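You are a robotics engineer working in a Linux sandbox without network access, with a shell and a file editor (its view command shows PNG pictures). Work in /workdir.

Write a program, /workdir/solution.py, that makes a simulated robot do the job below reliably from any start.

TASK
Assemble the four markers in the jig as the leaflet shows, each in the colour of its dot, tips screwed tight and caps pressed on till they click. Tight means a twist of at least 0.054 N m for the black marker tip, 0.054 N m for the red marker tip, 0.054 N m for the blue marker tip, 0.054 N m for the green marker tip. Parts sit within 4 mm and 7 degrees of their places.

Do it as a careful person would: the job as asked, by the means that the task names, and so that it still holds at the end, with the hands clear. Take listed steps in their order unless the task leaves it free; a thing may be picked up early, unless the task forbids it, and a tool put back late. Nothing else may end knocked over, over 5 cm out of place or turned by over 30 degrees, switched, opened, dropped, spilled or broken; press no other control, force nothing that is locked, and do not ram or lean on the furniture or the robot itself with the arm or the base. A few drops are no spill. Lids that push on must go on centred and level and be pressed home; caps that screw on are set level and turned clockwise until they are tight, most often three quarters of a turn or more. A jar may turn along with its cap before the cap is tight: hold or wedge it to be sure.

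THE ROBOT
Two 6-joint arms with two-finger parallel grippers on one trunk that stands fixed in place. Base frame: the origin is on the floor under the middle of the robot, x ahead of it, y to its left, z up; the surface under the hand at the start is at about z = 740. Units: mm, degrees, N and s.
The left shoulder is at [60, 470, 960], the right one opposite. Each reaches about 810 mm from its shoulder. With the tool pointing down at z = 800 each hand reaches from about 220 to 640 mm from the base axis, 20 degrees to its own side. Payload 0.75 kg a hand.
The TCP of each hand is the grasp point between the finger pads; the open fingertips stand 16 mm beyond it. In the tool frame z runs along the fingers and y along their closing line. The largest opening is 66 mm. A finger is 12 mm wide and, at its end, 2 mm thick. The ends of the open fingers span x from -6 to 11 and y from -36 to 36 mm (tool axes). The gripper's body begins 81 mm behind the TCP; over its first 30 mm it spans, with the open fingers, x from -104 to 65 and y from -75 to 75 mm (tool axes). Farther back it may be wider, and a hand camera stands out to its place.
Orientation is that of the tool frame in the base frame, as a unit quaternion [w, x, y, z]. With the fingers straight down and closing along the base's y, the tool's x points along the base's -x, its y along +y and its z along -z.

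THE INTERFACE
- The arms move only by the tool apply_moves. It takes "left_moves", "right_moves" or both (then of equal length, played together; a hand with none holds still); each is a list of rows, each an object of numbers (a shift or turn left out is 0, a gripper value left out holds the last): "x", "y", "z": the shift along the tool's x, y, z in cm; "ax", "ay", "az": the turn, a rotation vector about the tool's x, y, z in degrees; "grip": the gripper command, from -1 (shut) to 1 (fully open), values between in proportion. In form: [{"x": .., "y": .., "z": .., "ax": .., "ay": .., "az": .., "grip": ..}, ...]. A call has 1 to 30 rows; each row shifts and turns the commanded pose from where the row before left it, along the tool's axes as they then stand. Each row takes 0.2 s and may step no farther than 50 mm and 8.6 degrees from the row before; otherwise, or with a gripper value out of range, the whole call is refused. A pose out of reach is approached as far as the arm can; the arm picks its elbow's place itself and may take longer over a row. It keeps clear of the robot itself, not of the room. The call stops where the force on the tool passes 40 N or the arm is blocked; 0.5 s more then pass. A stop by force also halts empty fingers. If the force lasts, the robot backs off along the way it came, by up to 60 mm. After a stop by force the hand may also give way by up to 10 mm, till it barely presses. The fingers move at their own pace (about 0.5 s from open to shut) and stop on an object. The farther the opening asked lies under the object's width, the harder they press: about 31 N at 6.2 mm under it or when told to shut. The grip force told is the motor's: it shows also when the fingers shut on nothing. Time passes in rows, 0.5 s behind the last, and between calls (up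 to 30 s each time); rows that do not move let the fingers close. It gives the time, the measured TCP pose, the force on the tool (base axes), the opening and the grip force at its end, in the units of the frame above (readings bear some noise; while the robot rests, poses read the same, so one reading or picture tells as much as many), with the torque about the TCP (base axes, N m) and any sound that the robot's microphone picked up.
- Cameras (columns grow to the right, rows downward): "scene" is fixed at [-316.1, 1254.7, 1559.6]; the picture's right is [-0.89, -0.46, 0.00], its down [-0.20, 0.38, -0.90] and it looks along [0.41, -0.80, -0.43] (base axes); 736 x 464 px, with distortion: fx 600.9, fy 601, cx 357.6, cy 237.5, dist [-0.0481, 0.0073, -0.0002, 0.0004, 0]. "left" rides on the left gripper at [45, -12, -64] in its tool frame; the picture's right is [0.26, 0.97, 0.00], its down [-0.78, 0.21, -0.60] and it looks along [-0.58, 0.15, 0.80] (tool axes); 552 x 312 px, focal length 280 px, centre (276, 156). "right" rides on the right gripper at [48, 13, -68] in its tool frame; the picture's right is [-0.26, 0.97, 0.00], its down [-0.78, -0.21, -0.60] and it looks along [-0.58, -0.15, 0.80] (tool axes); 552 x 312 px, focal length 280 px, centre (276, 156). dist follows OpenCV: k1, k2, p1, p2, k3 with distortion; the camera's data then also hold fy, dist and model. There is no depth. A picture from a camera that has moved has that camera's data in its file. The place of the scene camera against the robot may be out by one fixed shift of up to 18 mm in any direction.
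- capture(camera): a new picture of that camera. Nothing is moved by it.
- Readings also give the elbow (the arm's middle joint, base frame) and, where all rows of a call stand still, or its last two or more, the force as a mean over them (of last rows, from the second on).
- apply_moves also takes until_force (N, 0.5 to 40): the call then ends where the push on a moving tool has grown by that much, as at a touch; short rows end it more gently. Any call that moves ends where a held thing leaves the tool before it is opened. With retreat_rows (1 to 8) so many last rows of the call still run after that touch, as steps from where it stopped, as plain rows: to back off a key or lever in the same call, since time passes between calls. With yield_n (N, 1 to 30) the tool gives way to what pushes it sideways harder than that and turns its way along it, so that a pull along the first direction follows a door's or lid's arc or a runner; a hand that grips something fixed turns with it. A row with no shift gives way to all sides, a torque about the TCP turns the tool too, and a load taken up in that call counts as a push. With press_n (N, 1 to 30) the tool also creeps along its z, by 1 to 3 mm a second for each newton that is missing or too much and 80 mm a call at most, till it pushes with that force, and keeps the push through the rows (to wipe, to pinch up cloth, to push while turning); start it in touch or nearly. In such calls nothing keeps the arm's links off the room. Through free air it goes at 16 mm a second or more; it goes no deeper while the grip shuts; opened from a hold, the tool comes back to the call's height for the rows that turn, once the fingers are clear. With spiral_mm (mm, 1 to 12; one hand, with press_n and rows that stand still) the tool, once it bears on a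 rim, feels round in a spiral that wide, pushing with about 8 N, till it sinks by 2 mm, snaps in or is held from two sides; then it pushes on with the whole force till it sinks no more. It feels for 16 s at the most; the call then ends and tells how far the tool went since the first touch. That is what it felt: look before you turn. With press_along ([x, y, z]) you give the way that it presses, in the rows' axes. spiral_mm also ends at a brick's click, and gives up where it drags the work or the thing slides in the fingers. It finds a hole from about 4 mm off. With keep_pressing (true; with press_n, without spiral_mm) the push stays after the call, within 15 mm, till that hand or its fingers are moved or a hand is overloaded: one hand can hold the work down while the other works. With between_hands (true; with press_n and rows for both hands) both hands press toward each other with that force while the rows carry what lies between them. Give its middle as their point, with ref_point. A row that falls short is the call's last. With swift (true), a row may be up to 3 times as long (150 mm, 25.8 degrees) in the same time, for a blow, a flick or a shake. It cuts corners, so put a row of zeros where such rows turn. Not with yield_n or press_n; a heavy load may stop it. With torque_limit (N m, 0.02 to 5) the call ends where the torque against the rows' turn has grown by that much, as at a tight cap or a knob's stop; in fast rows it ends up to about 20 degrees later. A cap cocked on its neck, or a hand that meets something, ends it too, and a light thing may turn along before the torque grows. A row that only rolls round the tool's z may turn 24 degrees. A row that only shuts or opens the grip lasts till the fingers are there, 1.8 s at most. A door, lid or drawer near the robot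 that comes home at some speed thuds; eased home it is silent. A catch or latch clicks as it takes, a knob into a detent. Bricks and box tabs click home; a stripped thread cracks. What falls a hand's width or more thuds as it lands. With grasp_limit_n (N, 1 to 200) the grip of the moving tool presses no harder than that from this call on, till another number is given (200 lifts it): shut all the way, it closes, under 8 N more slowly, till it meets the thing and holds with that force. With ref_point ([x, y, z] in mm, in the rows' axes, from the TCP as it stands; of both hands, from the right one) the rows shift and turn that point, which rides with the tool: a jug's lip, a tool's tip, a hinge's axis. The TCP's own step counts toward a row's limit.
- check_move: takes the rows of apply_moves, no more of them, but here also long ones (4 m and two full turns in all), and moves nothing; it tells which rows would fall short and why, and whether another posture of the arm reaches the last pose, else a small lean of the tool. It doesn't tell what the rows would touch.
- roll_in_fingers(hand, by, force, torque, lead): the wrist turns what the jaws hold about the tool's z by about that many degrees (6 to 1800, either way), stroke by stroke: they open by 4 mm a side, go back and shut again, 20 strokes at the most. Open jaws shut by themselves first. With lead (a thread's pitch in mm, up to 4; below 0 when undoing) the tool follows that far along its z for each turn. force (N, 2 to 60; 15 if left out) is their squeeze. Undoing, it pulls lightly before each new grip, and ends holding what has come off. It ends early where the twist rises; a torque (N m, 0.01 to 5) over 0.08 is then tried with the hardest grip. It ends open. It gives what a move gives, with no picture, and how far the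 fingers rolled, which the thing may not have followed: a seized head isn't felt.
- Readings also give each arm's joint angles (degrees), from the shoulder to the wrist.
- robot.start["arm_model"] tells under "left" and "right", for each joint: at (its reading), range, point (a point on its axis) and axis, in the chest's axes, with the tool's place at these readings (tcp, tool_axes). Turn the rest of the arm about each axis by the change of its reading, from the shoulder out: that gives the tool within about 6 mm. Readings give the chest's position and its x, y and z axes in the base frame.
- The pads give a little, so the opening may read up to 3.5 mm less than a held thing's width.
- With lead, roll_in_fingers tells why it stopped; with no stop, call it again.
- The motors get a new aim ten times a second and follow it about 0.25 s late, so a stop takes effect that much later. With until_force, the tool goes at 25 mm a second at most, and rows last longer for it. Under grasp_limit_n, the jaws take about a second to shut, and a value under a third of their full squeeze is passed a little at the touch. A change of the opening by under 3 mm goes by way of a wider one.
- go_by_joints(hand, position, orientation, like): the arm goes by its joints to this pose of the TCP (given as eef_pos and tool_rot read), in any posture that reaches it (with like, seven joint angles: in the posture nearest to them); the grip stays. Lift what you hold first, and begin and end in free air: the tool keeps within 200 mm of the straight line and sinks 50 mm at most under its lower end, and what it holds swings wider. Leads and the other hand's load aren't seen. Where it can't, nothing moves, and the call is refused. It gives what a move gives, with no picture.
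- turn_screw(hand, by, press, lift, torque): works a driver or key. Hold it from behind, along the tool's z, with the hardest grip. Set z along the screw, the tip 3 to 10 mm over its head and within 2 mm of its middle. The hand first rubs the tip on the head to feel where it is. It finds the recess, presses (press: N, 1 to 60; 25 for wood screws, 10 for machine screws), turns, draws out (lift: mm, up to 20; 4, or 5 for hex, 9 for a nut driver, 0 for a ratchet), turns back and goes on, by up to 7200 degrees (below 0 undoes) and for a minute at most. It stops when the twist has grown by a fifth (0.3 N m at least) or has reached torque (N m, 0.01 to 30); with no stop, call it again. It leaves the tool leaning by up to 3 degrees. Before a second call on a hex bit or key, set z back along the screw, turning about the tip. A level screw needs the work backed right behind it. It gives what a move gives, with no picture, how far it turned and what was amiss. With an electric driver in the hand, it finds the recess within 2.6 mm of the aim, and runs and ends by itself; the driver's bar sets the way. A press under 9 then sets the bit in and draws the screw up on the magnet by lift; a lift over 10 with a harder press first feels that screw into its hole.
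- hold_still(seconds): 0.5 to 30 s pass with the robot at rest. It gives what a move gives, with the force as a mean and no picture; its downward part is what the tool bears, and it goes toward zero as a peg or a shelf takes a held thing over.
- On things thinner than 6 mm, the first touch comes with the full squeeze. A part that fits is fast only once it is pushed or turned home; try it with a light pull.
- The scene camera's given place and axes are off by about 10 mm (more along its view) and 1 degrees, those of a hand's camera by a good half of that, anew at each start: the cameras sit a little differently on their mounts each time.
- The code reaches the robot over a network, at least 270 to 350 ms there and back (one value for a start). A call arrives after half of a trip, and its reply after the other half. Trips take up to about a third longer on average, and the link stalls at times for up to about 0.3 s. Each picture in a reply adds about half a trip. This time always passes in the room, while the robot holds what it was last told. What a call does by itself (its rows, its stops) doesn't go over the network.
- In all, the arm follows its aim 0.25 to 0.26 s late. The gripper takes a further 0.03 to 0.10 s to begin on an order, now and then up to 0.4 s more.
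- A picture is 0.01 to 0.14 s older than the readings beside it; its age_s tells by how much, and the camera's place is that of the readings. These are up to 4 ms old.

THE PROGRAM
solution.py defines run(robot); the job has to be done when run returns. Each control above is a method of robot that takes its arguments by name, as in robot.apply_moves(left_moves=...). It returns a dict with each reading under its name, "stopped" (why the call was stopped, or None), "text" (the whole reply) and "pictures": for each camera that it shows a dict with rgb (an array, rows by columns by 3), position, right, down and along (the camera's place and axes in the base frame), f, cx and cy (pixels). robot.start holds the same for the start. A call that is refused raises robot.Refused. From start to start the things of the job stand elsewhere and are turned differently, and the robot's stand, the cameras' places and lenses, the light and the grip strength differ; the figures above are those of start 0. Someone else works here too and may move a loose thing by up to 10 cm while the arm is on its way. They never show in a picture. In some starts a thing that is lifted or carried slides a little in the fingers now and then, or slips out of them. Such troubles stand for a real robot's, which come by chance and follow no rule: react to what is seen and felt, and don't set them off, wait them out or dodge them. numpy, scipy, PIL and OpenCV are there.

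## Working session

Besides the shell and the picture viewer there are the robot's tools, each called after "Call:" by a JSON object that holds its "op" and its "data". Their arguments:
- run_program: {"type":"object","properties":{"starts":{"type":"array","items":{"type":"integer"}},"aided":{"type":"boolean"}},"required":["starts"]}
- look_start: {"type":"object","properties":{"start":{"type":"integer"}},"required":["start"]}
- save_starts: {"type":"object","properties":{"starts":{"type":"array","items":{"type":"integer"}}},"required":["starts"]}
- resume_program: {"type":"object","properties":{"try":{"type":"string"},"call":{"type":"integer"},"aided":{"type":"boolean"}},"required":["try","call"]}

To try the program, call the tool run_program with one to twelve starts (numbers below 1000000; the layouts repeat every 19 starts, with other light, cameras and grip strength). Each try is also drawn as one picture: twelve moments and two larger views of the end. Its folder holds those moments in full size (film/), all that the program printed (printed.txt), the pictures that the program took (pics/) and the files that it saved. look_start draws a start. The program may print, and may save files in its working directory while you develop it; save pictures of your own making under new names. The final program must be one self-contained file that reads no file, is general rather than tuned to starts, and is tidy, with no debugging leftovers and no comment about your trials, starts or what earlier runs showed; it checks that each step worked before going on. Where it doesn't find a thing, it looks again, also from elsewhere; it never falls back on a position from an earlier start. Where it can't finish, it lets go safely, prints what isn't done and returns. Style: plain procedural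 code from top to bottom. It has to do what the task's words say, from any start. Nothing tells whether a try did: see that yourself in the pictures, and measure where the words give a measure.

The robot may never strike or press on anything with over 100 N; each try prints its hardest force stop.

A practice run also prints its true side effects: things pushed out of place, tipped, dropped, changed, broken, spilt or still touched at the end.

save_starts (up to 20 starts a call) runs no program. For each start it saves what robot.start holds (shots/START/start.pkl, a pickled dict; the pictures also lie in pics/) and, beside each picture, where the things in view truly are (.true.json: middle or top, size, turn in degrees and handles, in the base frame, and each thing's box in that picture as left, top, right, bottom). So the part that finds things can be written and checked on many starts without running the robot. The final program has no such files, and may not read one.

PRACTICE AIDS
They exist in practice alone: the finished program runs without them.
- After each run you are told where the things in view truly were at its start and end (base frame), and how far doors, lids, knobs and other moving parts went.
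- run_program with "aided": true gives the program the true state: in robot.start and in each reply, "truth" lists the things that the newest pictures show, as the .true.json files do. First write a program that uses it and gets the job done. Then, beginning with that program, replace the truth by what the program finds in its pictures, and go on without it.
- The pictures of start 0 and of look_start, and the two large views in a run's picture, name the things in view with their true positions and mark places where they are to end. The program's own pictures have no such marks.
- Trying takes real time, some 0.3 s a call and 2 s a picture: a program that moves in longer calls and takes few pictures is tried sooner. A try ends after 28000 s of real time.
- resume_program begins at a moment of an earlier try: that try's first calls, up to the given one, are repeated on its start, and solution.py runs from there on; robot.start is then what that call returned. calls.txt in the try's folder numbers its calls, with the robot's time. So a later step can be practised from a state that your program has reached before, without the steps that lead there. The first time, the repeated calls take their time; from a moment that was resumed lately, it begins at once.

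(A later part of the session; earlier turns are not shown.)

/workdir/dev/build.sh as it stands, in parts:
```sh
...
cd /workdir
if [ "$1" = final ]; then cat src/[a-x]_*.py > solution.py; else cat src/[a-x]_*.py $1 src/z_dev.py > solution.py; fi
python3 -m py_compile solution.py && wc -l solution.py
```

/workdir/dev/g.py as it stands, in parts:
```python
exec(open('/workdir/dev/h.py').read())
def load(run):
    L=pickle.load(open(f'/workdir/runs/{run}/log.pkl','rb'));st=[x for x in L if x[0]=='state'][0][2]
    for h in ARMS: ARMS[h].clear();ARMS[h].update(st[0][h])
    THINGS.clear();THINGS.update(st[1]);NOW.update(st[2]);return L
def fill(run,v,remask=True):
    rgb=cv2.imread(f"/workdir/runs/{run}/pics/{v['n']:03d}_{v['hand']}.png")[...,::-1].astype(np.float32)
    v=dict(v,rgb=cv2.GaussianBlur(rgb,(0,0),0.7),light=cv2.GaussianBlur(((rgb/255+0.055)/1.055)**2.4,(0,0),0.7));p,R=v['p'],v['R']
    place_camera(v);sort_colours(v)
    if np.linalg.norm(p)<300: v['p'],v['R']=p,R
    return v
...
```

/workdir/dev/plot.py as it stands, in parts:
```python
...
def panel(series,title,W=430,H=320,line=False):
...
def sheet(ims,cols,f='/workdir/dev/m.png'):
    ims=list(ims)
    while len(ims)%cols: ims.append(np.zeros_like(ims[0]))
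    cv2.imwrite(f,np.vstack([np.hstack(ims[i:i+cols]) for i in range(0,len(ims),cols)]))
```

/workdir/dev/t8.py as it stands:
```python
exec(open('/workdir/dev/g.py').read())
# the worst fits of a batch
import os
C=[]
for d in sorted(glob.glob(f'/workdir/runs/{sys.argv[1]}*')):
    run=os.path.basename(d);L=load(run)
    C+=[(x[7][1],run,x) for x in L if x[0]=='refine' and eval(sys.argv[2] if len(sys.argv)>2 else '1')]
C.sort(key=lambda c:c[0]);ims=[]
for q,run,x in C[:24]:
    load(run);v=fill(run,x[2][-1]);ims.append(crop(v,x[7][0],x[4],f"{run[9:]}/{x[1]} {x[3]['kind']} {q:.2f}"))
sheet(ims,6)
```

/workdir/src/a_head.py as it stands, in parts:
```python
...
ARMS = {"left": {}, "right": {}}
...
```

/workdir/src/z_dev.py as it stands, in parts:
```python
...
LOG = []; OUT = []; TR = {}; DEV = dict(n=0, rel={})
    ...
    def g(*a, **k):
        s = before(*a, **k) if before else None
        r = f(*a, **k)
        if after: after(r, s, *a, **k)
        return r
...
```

View /workdir/dev/m.png

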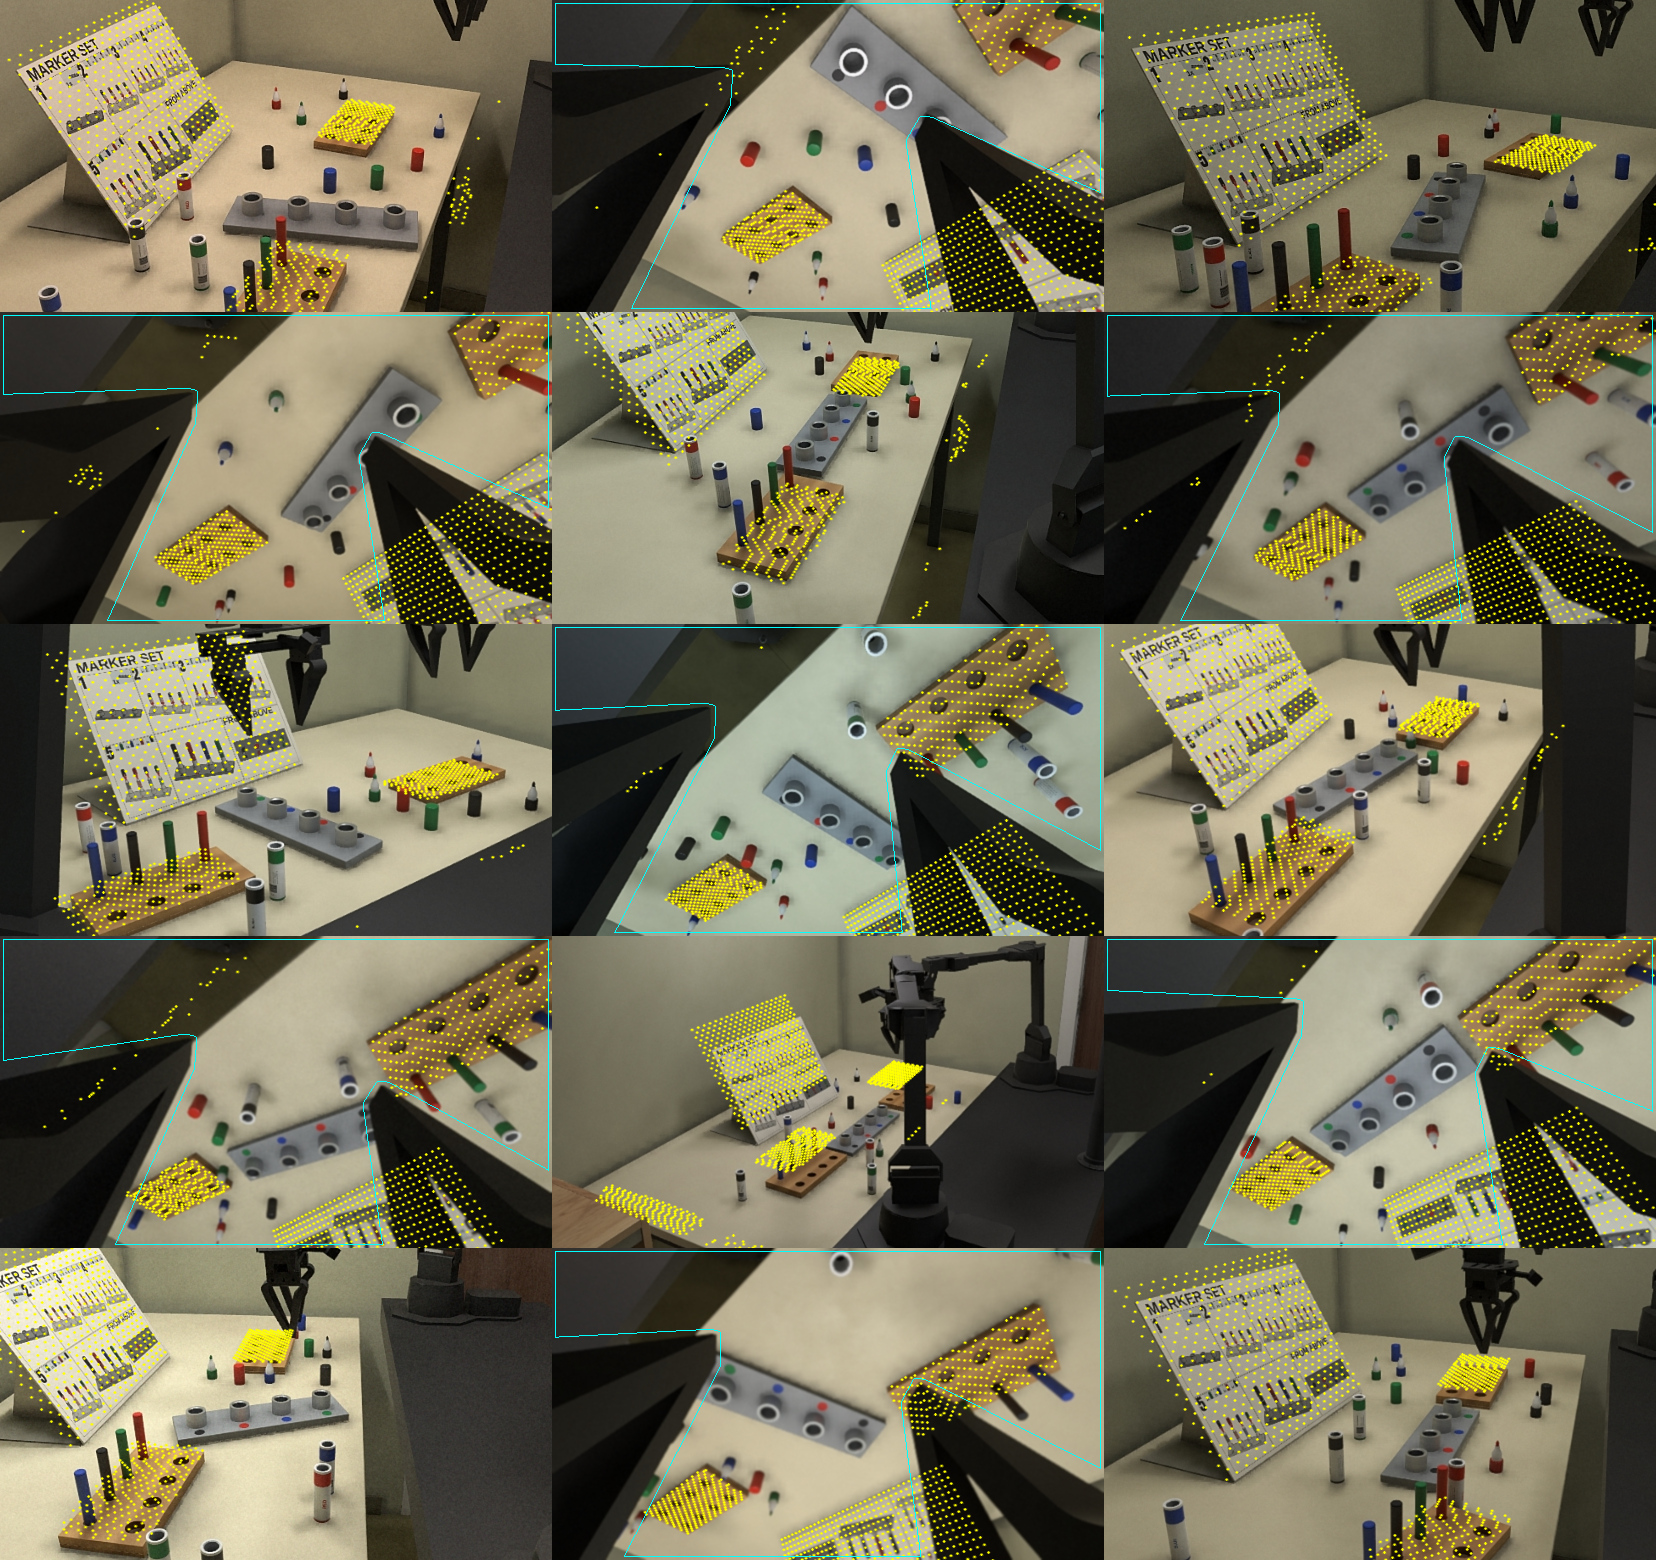

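```bash
cd /workdir && rm dev/m.png; ls runs/019_start28/pics/*.png | wc -l; du -sh runs; df -h . | tail -1; rm dev/all.pkl
python3 - <<'EOF'
s=open('src/z_dev.py').read()
s=s.replace('''            odd = {''','''            for p in r.get('pictures', {}).values(): LOG.append(('png', DEV['n'], cv2.imencode('.png', p['rgb'][..., ::-1])[1]))
            odd = {''')
open('src/z_dev.py','w').write(s)
s=open('dev/g.py').read()
s=s.replace('''def load(run):
    L=pickle.load(open(f'/workdir/runs/{run}/log.pkl','rb'));''','''import os,functools
@functools.cache
def raw(run): return pickle.load(open(f'/workdir/runs/{run}/log.pkl','rb'))
def pic(run,v):
    for x in raw(run):
        if x[0]=='png' and x[1]==v['n']: return cv2.imdecode(x[2],1)
    f=f"/workdir/runs/{run}/pics/{v['n']:03d}_{v['hand']}.png"
    return cv2.imread(f) if os.path.exists(f) else None
def runs(*pre): return [os.path.basename(d) for p in pre for d in sorted(glob.glob(f'/workdir/runs/{p}*'))]
def load(run):
    L=raw(run);''')
s=s.replace('''cv2.imread(f"/workdir/runs/{run}/pics/{v['n']:03d}_{v['hand']}.png")[''','pic(run,v)[')
open('dev/g.py','w').write(s)
s=open('dev/t8.py').read()
s=s.replace("for q,run,x in C[:24]:","for q,run,x in [c for c in C[:80] if pic(c[1],c[2][2][-1]) is not None][:18]:")
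open('dev/t8.py','w').write(s)
EOF
python3 dev/t8.py 019
```

```text
141
761M	runs
/dev/vda        252G  3.2G   79G   4% /
```

View /workdir/dev/m.png

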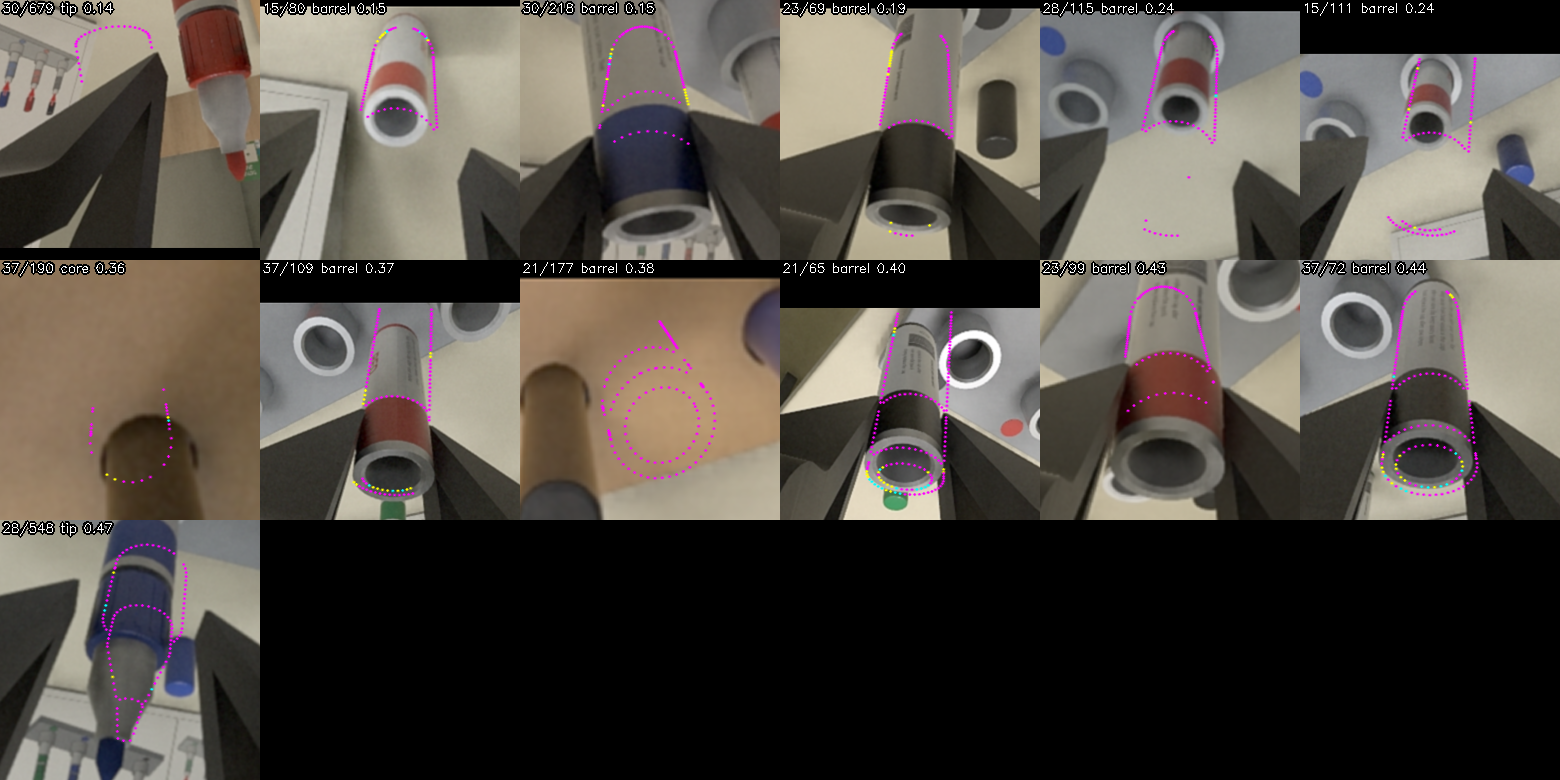

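```bash
cd /workdir && rm dev/m.png; sed -i "/LOG.append(('png'/d" src/z_dev.py; python3 - <<'EOF'
s=open('dev/g.py').read()
a=s.index('def pic(');b=s.index('def runs(')
s=s[:a]+'''@functools.cache
def files(run):
    F=sorted([f for f in glob.glob(f'/workdir/runs/{run}/pics/*.png') if '/000_' not in f],key=lambda f:int(os.path.basename(f).split('_')[0]))
    return dict(zip([x[1] for x in raw(run) if x[0]=='capture'],F))
def pic(run,v): return cv2.imread(files(run)[v['n']])
'''+s[b:]
open('dev/g.py','w').write(s)
EOF
sed -i 's/\[:18\]/[:24]/' dev/t8.py; python3 dev/t8.py 019
```

```text
(no output)
```

View /workdir/dev/m.png

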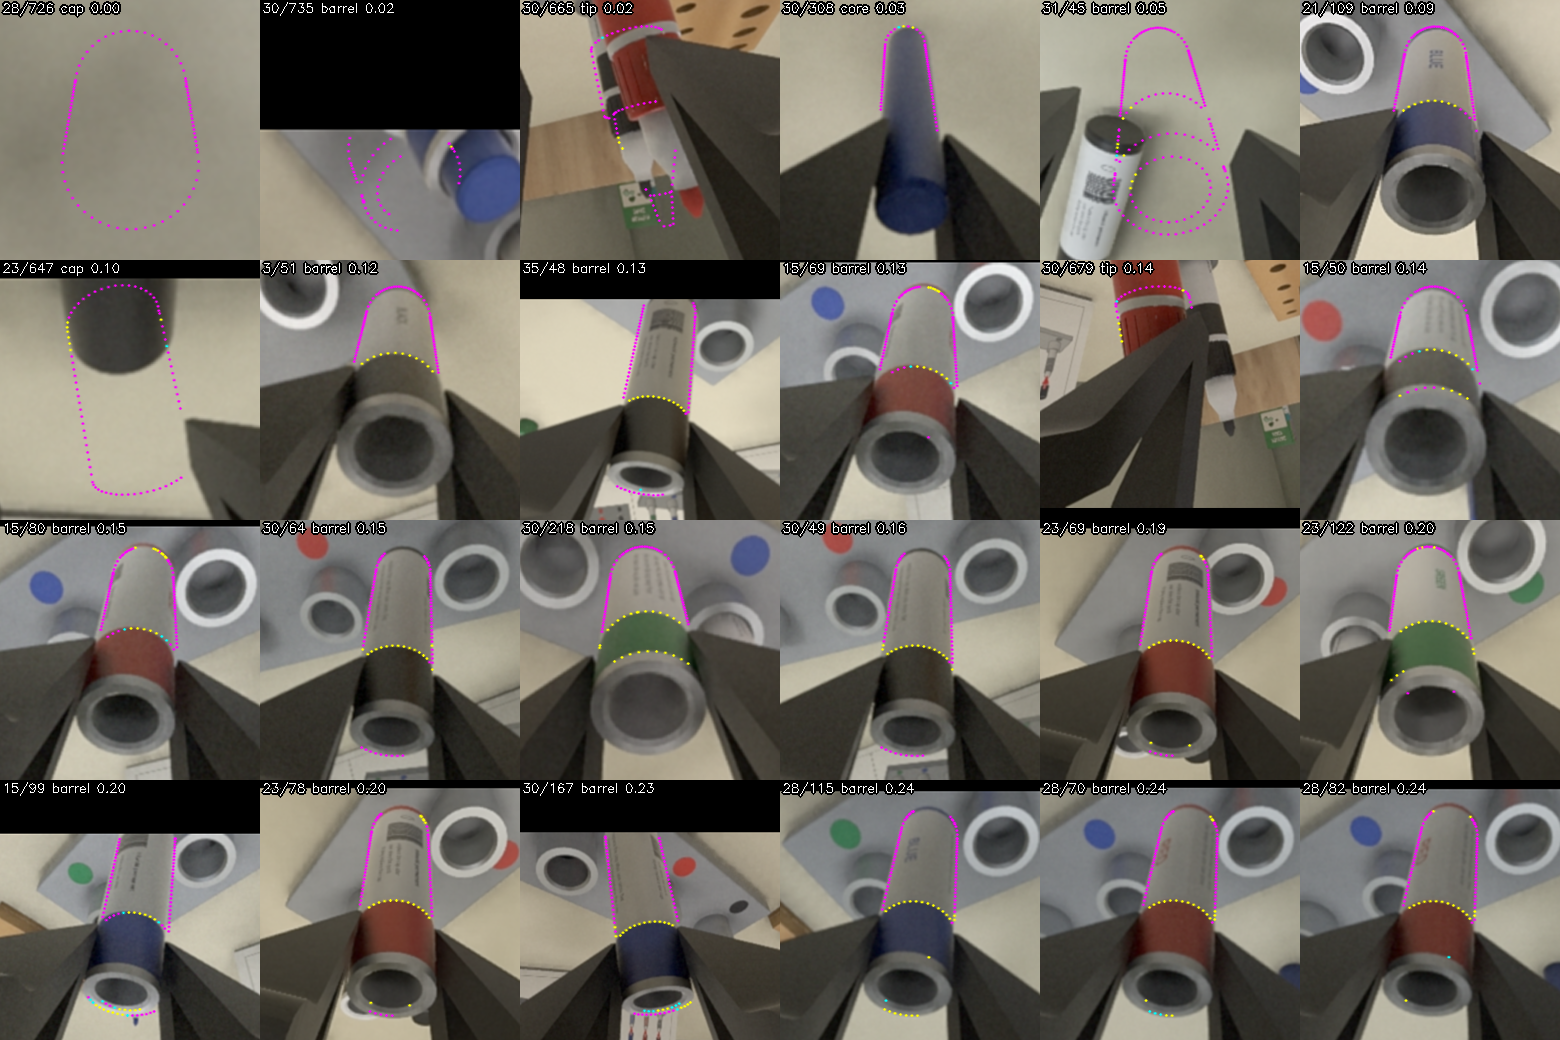

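```bash
cd /workdir && for s in 28 23; do echo "== $s"; grep -E '^ *[0-9]+ +[0-9.]+ ' runs/019_start$s/out.txt | tail -$((s==28?5:13)) | cut -c1-170; done; cat > dev/t9.py <<'EOF'
exec(open('/workdir/dev/g.py').read())
S=[[[],[],[]] for j in range(6)]
for run in runs(*sys.argv[1:]):
    L=load(run);Fo=[x for x in L if x[0]=='follow' and x[6] and x[7]]
    for x in Fo:
        q0,b,f=x[3];P=x[4];d=np.diff([q0,*P],axis=0)[-1];e=x[5]-P[-1];k=0 if len(P)==1 else 1 if len(P)<7 else 2
        for j in range(6): S[j][k].append((np.clip(d[j],-1,1),np.clip(e[j],-1,1)))
    print(run,[ [x[3][2] for x in Fo if x[2]==h][-1] for h in ARMS])
sheet([panel([tuple(np.array(s).T) for s in S[j][::-1]],f'j{j} err vs last step; sd '+' '.join(f'{np.array(s)[:,1].std():.2f}' for s in S[j]),500,300) for j in range(6)],3)
EOF
rm dev/m.png; python3 dev/t9.py 019
```

```text
== 28
 719 1519.5   settle 3 [1.3 -2.6 -0.1]
 720 1521.5   touch [1.6 1.5 2.9] F [1.4 2.3 -0.3]
 722 1525.4  plan_move black-cap -> (left <h-60 t0> <h-30 t0> None)
 726 1537.9   sight black-cap False q0.00 [321.9 21.7 740.0] d [0.0 0.0 0.0] T [382, 105] z740 y-179 t0 
 726 1537.9  pick left black-cap <h-60 t0> -> False
== 23
 614 1276.8   stroke 25 twist 0.139 F [4.0 -2.4 19.5] off [-3.6 3.2 -6.6] dq [0.2 0.2 1.0 -0.3 -0.3 -0.4] w 19.4 32.7
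 617 1284.9   sight green-tip True q0.74 [467.6 186.1 838.1] d [-0.4 0.6 0.1] T [467, 188] z834 y12 t0 rel 95 barrel y107 z756
 617 1284.9 FIT black-cap
 617 1284.9  plan_move black-cap -> (right <h45 t45> <h45 t45> None)
 621 1299.5   sight black-cap True q0.90 [638.6 -30.6 740.1] d [-1.0 -0.3 0.1] T [639, -30] z740 y-53 t0 
 631 1318.6   settle 10 [3.5 4.4 20.4]
 632 1318.6   sight black-cap True q0.62 [638.4 -31.5 740.4] d [-0.2 -0.9 0.3] T [639, -30] z740 y-53 t0 
 642 1337.2   settle 10 [3.6 3.5 20.0]
 644 1339.7  pick right black-cap <h45 t45> -> False
 644 1339.7  plan_move black-cap -> (right <h45 t45> <h45 t45> None)
 646 1341.5 !! stopped in row 7 (right hand): the force on the tool passed its limit at 40 N (the readings are from after the stop); the commanded pose is now the measure
 647 1343.7   sight black-cap False q0.10 [638.4 -31.5 740.4] d [0.0 0.0 0.0] T [613, -50] z737 y-48 t89 
 647 1343.7  pick right black-cap <h45 t45> -> False
019_start15 [array([0.1 , 0.69, 0.46, 0.52, 0.31, 0.4 ]), array([0.08, 0.82, 0.26, 0.14, 0.16, 0.03])]
019_start21 [array([0.11, 0.66, 0.39, 0.49, 0.15, 0.21]), array([0.  , 0.9 , 0.25, 0.09, 0.27, 0.  ])]
019_start23 [array([0.22, 0.74, 0.34, 0.51, 0.25, 0.16]), array([0.28, 2.42, 0.32, 0.49, 0.23, 0.5 ])]
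019_start28 [array([0.05, 0.72, 0.49, 0.05, 0.28, 0.03]), array([0.12, 0.88, 0.25, 0.64, 0.04, 0.29])]
019_start3 [array([0.12, 0.7 , 0.28, 0.27, 0.16, 0.12]), array([0.06, 0.84, 0.19, 0.1 , 0.23, 0.09])]
019_start30 [array([0.13, 0.55, 0.61, 0.19, 0.24, 0.36]), array([1.32, 0.83, 0.43, 0.29, 0.17, 0.36])]
019_start31 [array([0.08, 0.84, 0.28, 0.13, 0.21, 0.08]), array([0.1 , 0.8 , 0.23, 0.08, 0.28, 0.06])]
019_start35 [array([0.11, 0.87, 0.31, 0.13, 0.19, 0.16]), array([0.01, 0.81, 0.22, 0.12, 0.21, 0.02])]
019_start37 [array([0.11, 0.72, 0.11, 0.31, 0.14, 0.18]), array([0.08, 0.82, 0.22, 0.22, 0.21, 0.15])]
019_start7 [array([0.  , 0.82, 0.28, 0.18, 0.24, 0.05]), array([0.  , 0.88, 0.2 , 0.08, 0.19, 0.  ])]
```

View /workdir/dev/m.png

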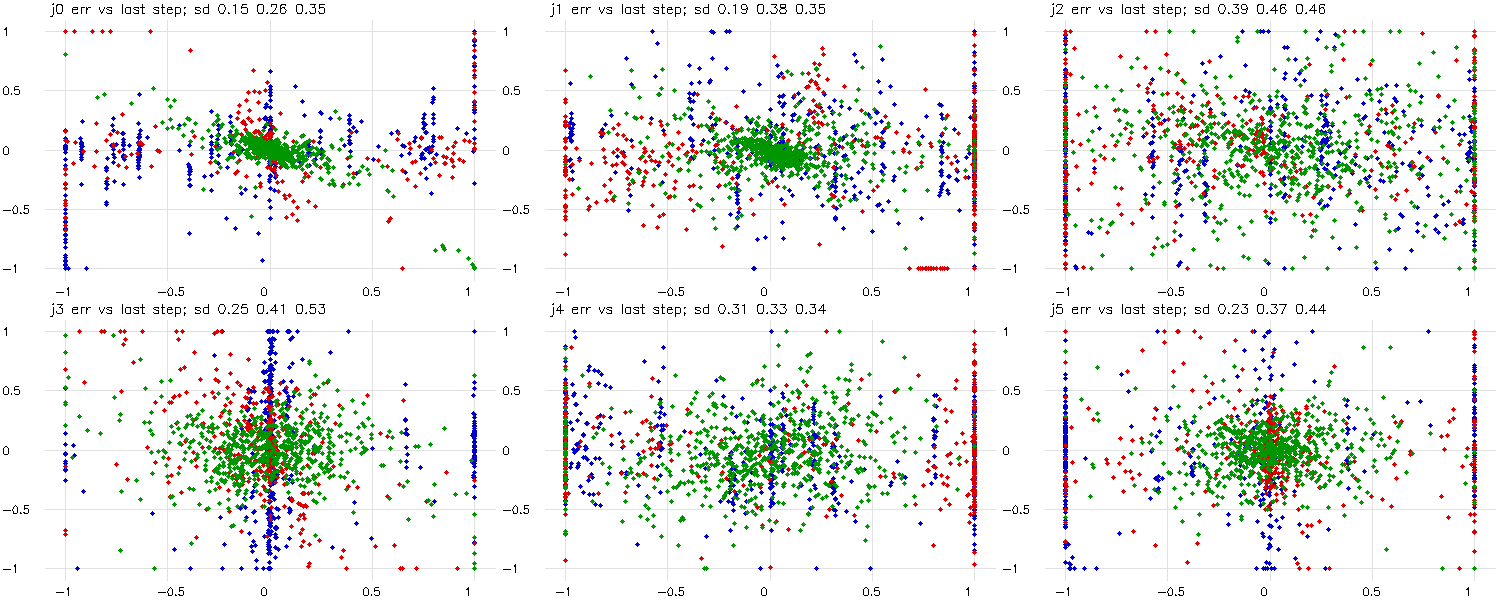

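```bash
cd /workdir; ls; ls src dev runs; wc -l src/*.py; cat src/a_head.py src/b_kin.py
```

```text
__pycache__
dev
pics
runs
shots
solution.py
src
start0
dev:
all1.sh
an1.py
an10.py
an11.py
an12.py
an13.py
an14.py
an2.py
an3.py
an4.py
an5.py
an6.py
an7.py
an8.py
an9.py
build.sh
cal.py
col.pkl
fake.py
fakeall.sh
fing.pkl
g.py
h.py
lastcmd.py
lay2.py
lay3.py
layouts.py
lib0.py
lib1.py
m.png
m2.png
mk.sh
mont.py
plot.py
put.py
shape.pkl
t1.py
t2.py
t3.py
t4.py
t5.py
t6.py
t7.py
t8.py
t9.py
truth.pkl
vis0.py

runs:
002_start3
003_start3
004_start3
004_start4
005_start15
005_start3
005_start7
006_start3
007_start3
008_start3
009_start3
010_start3
011_start3
012_start3
013_start3
014_start3
015_start3
016_start3
017_start21
017_start23
017_start28
017_start29
017_start30
017_start31
017_start35
017_start37
018_start3
019_start15
019_start21
019_start23
019_start28
019_start3
019_start30
019_start31
019_start35
019_start37
019_start7

src:
a_head.py
b_kin.py
c_vis.py
d_move.py
e_look.py
f_plan.py
g_do.py
z_dev.py
   94 src/a_head.py
   68 src/b_kin.py
  405 src/c_vis.py
  168 src/d_move.py
   81 src/e_look.py
   95 src/f_plan.py
  218 src/g_do.py
   86 src/z_dev.py
 1215 total
"""Assemble four markers in their jig: barrels, ink cores, screwed tips, pressed caps.

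Lengths are in mm and angles in degrees. A thing is a dict with its kind, its colour, the
middle of its foot "o" and its axes "R", whose z runs from the foot to the top.
"""
import cv2
import numpy as np
from scipy.optimize import minimize
from scipy.spatial import cKDTree
from scipy.spatial.transform import Rotation

# ---------------------------------------------------------------- the kit

TABLE = 740.0
UP = np.array([0.0, 0.0, 1.0])
COLOURS = ("black", "red", "blue", "green")
PARTS = ("barrel", "core", "tip", "cap")

# Outlines of the round bodies as (height, radius, paint of the stretch that begins here).
AIR, INK, WHITE, GREY, DARK = range(5)
PROFILE = {
    "barrel": [(0, 0, INK), (0, 10.6, INK), (1.2, 10.9, WHITE), (56.2, 10.9, INK),
               (75.2, 10.9, WHITE), (78, 11.0, WHITE), (78, 7.7, DARK), (4, 7.5, DARK), (4, 0, AIR)],
    "core": [(0, 0, INK), (0, 6.9, INK), (86, 6.9, INK), (86, 0, AIR)],
    "tip": [(0, 0, DARK), (0, 10.7, INK), (19.9, 10.7, INK), (19.9, 8.0, WHITE), (28, 8.1, WHITE),
            (43.7, 3.0, INK), (52, 1.6, INK), (52, 0, AIR)],
    "cap": [(0, 0, INK), (0, 11.3, INK), (41, 11.1, INK), (41, 0, AIR)],
    "socket": [(16, 17, GREY), (42.4, 17, WHITE), (42.4, 12.8, DARK), (16, 11.5, DARK), (16, 0, AIR)],
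    "dot": [(16.6, 8.4, INK), (16.6, 0, AIR)],
}
LENGTH = {"barrel": 78, "core": 86, "tip": 52, "cap": 41, "socket": 42, "dot": 17}
RADIUS = {"barrel": 11, "core": 7, "tip": 10.6, "cap": 11.5, "socket": 17, "dot": 8.4}
SOCKET_PITCH = 75.0
DOT_OFFSET = -31.1
RACK_FLOOR, RACK_TOP = 6.0, 18.0
# Heights over the table of a part's foot where it meets what it goes into, and where it ends up.
MOUTH = {"barrel": 42, "core": 94, "tip": 106, "cap": 138}
SEAT = {"barrel": 16, "core": 20, "tip": 94, "cap": 114}
# How high over its foot a part is held.
GRIP = {"barrel": 64, "core": 72, "tip": 13, "cap": 28}

# Places that tell the kinds apart, as (across, toward the camera, height): in the ink, free of
# ink (below it, above it, to either side) and in plain white or grey.
PROBES = {
    "barrel": ([(a, b, z) for z in (66, 61, 70) for a, b in ((0, 11), (-6, 9), (6, 9))],
               [[(a, 12, 50) for a in (-4, 0, 4)], [(a, 9.4, 78) for a in (-3, 0, 3)],
                [(-15, 4, z) for z in (60, 66, 72)], [(15, 4, z) for z in (60, 66, 72)]],
               [(a, 9, z) for z in (12, 30, 48) for a in (-5, 5)] + [(-9.4, 0, 78), (9.4, 0, 78)]),
    "core": ([(a, 0, z) for z in (50, 20, 35, 65, 82) for a in (0, -3, 3)],
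             [[(a, 11, -3) for a in (-3, 0, 3)], [(a, -10, 90) for a in (-3, 0, 3)],
              [(-10, 0, z) for z in (25, 50, 75)], [(10, 0, z) for z in (25, 50, 75)]], []),
    "tip": ([(a, b, z) for z in (11, 6, 16) for a, b in ((0, 10), (-6, 8), (6, 8))],
            [[(a, 14, -3) for a in (-4, 0, 4)], [(a, 5, 29) for a in (-2, 0, 2)],
             [(-14.5, 2, z) for z in (4, 10, 16)], [(14.5, 2, z) for z in (4, 10, 16)]],
            [(a, 5, z) for z in (27, 33) for a in (-3, 0, 3)]),
    "cap": ([(a, b, z) for b, z in ((0, 20), (7, 3), (3, 12), (-3, 29), (-7, 38)) for a in (0, -7, 7)],
            [[(a, 14.5, -3) for a in (-4, 0, 4)], [(a, -14.5, 44) for a in (-4, 0, 4)],
             [(-15, 0, z) for z in (8, 20, 33)], [(15, 0, z) for z in (8, 20, 33)]], []),
    "dot": ([(a, b, 16.6) for a, b in ((0, 0), (-5, 0), (5, 0), (0, -5), (0, 5))],
            [[(a, b, 16.6)] * 3 for a, b in ((0, 12.5), (0, -12.5), (-12, 0), (12, 0))],
            [(a, b, 16.6) for a in (-9, 9) for b in (-9, 9)]),
}

# ---------------------------------------------------------------- the robot

SIDE = {"left": 1, "right": -1}
UPPER_ARM, FOREARM, HAND = 305.9, 300.0, 199.8
# A finger's edges as the hand camera sees them; y counts from the inner face of its tip.
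FINGER_EDGES = np.array([[(14.1, 16.6, -16.2), (7.7, 2.5, 16)], [(7.7, 0, 16), (-2.1, 0, 16.1)],
                         [(-2.1, 0, 16.1), (-17.5, 4.3, -26.2)]])
FINGER_ROOT = np.array([(x, y, z) for x in (-30, 24) for y in (6, 28) for z in (-44, -58)])
# The gripper as balls (x, y, z, radius); the y of a finger's ball counts from its inner face.
FINGER_BALLS = np.array([(3, 1, 13, 4.5), (2, 4, 3, 7), (0, 8, -10, 11), (0, 12, -28, 16),
                         (12, 15, -48, 14), (-12, 15, -48, 14)])
BODY_BALLS = np.array([(0, y, -75, 20) for y in (-60, -30, 0, 30, 60)]
                      + [(56, -15, -84, 16), (56, 15, -84, 16), (-95, 0, -115, 32), (-50, 0, -105, 25),
                         (0, 0, -120, 35), (0, 0, -160, 35), (0, 0, -200, 40)])
PAD = np.array([1.5, 0.0, 11.0])
HOVER = 60.0
ALL_ROUND = range(0, 360, 15)
LOWEST_JOINTS = np.array([-120, -80, 12, -173, 8, -173])
HIGHEST_JOINTS = np.array([120, 80.5, 160, 173, 125, 173])
JOINT_MARGIN = np.array([10, 1.5, 6, 20, 5, 5])
STIFFNESS = np.array([43, 200, 200, 78, 37, 10.4])  # N m for a radian of each joint
# How far off may be: the camera's place and turn on the hand, the joints' zeros, the arm's foot.
CALIBRATION_SPREAD = np.array([6, 6, 6, 0.5, 0.5, 0.5, 2, 0.7, 0.7, 5, 1.5, 4, 3, 3, 3])
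# Where the left hand looks from, as (x, y, z, heading, tilt).
SURVEY_POSES = [(330, 340, 960, -35, 15), (520, 430, 1010, -90, 0), (280, 130, 1060, -55, 0), (330, 60, 930, -25, 0),
                (420, 130, 1010, 75, 0), (240, 90, 1060, -10, 0), (240, 250, 1060, -5, 0), (240, 400, 1060, 0, -5)]

ARMS = {"left": {}, "right": {}}
THINGS = {}
NOW = {}


# ---------------------------------------------------------------- geometry and kinematics

def unit(v):
    return v / (np.linalg.norm(v, axis=-1, keepdims=True) + 1e-12)


def turn(*vector):
    return Rotation.from_rotvec(vector, degrees=True).as_matrix()


def angle_between(a, b):
    return np.degrees(np.arccos(np.clip(a @ b, -1, 1)))


def tool_axes(heading, tilt):
    """Fingers down, leaning toward the heading by the tilt, closing level."""
    return turn(0, 0, heading) @ turn(0, 180 - tilt, 0)


def forward(hand, q):
    upper = turn(0, 0, q[0]) @ turn(0, q[1], 0)
    fore = upper @ turn(0, q[2], 0)
    R = fore @ turn(0, 0, q[3]) @ turn(0, q[4], 0) @ turn(0, 0, q[5])
    return ARMS[hand]["shoulder"] + UPPER_ARM * upper[:, 2] + FOREARM * fore[:, 2] + HAND * R[:, 2], R


def inverse(hand, p, R):
    """Joint angles for a tool pose; a pose out of reach comes out with a straight elbow."""
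    wrist = p - HAND * R[:, 2] - ARMS[hand]["shoulder"]
    elbow = np.arccos(np.clip((wrist @ wrist - UPPER_ARM ** 2 - FOREARM ** 2) / (2 * UPPER_ARM * FOREARM), -1, 1))
    lean = (np.arctan2(np.hypot(*wrist[:2]), wrist[2])
            - np.arctan2(FOREARM * np.sin(elbow), UPPER_ARM + FOREARM * np.cos(elbow)))
    q = np.degrees([np.arctan2(wrist[1], wrist[0]), lean, elbow])
    W = (turn(0, 0, q[0]) @ turn(0, q[1] + q[2], 0)).T @ R
    rolls = np.degrees([np.arctan2(W[1, 2], W[0, 2]), np.arctan2(W[2, 1], -W[2, 0])])
    return np.r_[q, rolls[0], angle_between(W[:, 2], UP), rolls[1]]


def true_pose(hand, q):
    """Where the tool truly is when the motors read q."""
    calibration = ARMS[hand]["calibration"]
    p, R = forward(hand, q + calibration[6:12])
    return p + calibration[12:], R


def joints_for(hand, p, R):
    """What the motors have to read for the tool to be truly at this pose."""
    calibration = ARMS[hand]["calibration"]
    return inverse(hand, p - calibration[12:], R) - calibration[6:12]


def read_pose(hand):
    w, x, y, z = NOW["reading"][hand + "_tool_rot"]
    return np.array(NOW["reading"][hand + "_eef_pos"], float), Rotation.from_quat([x, y, z, w]).as_matrix()


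def joints(hand):
    return inverse(hand, *read_pose(hand))


def tool(hand):
    return true_pose(hand, joints(hand))


def opening(hand):
    return NOW["reading"][hand + "_grip_width"]
```

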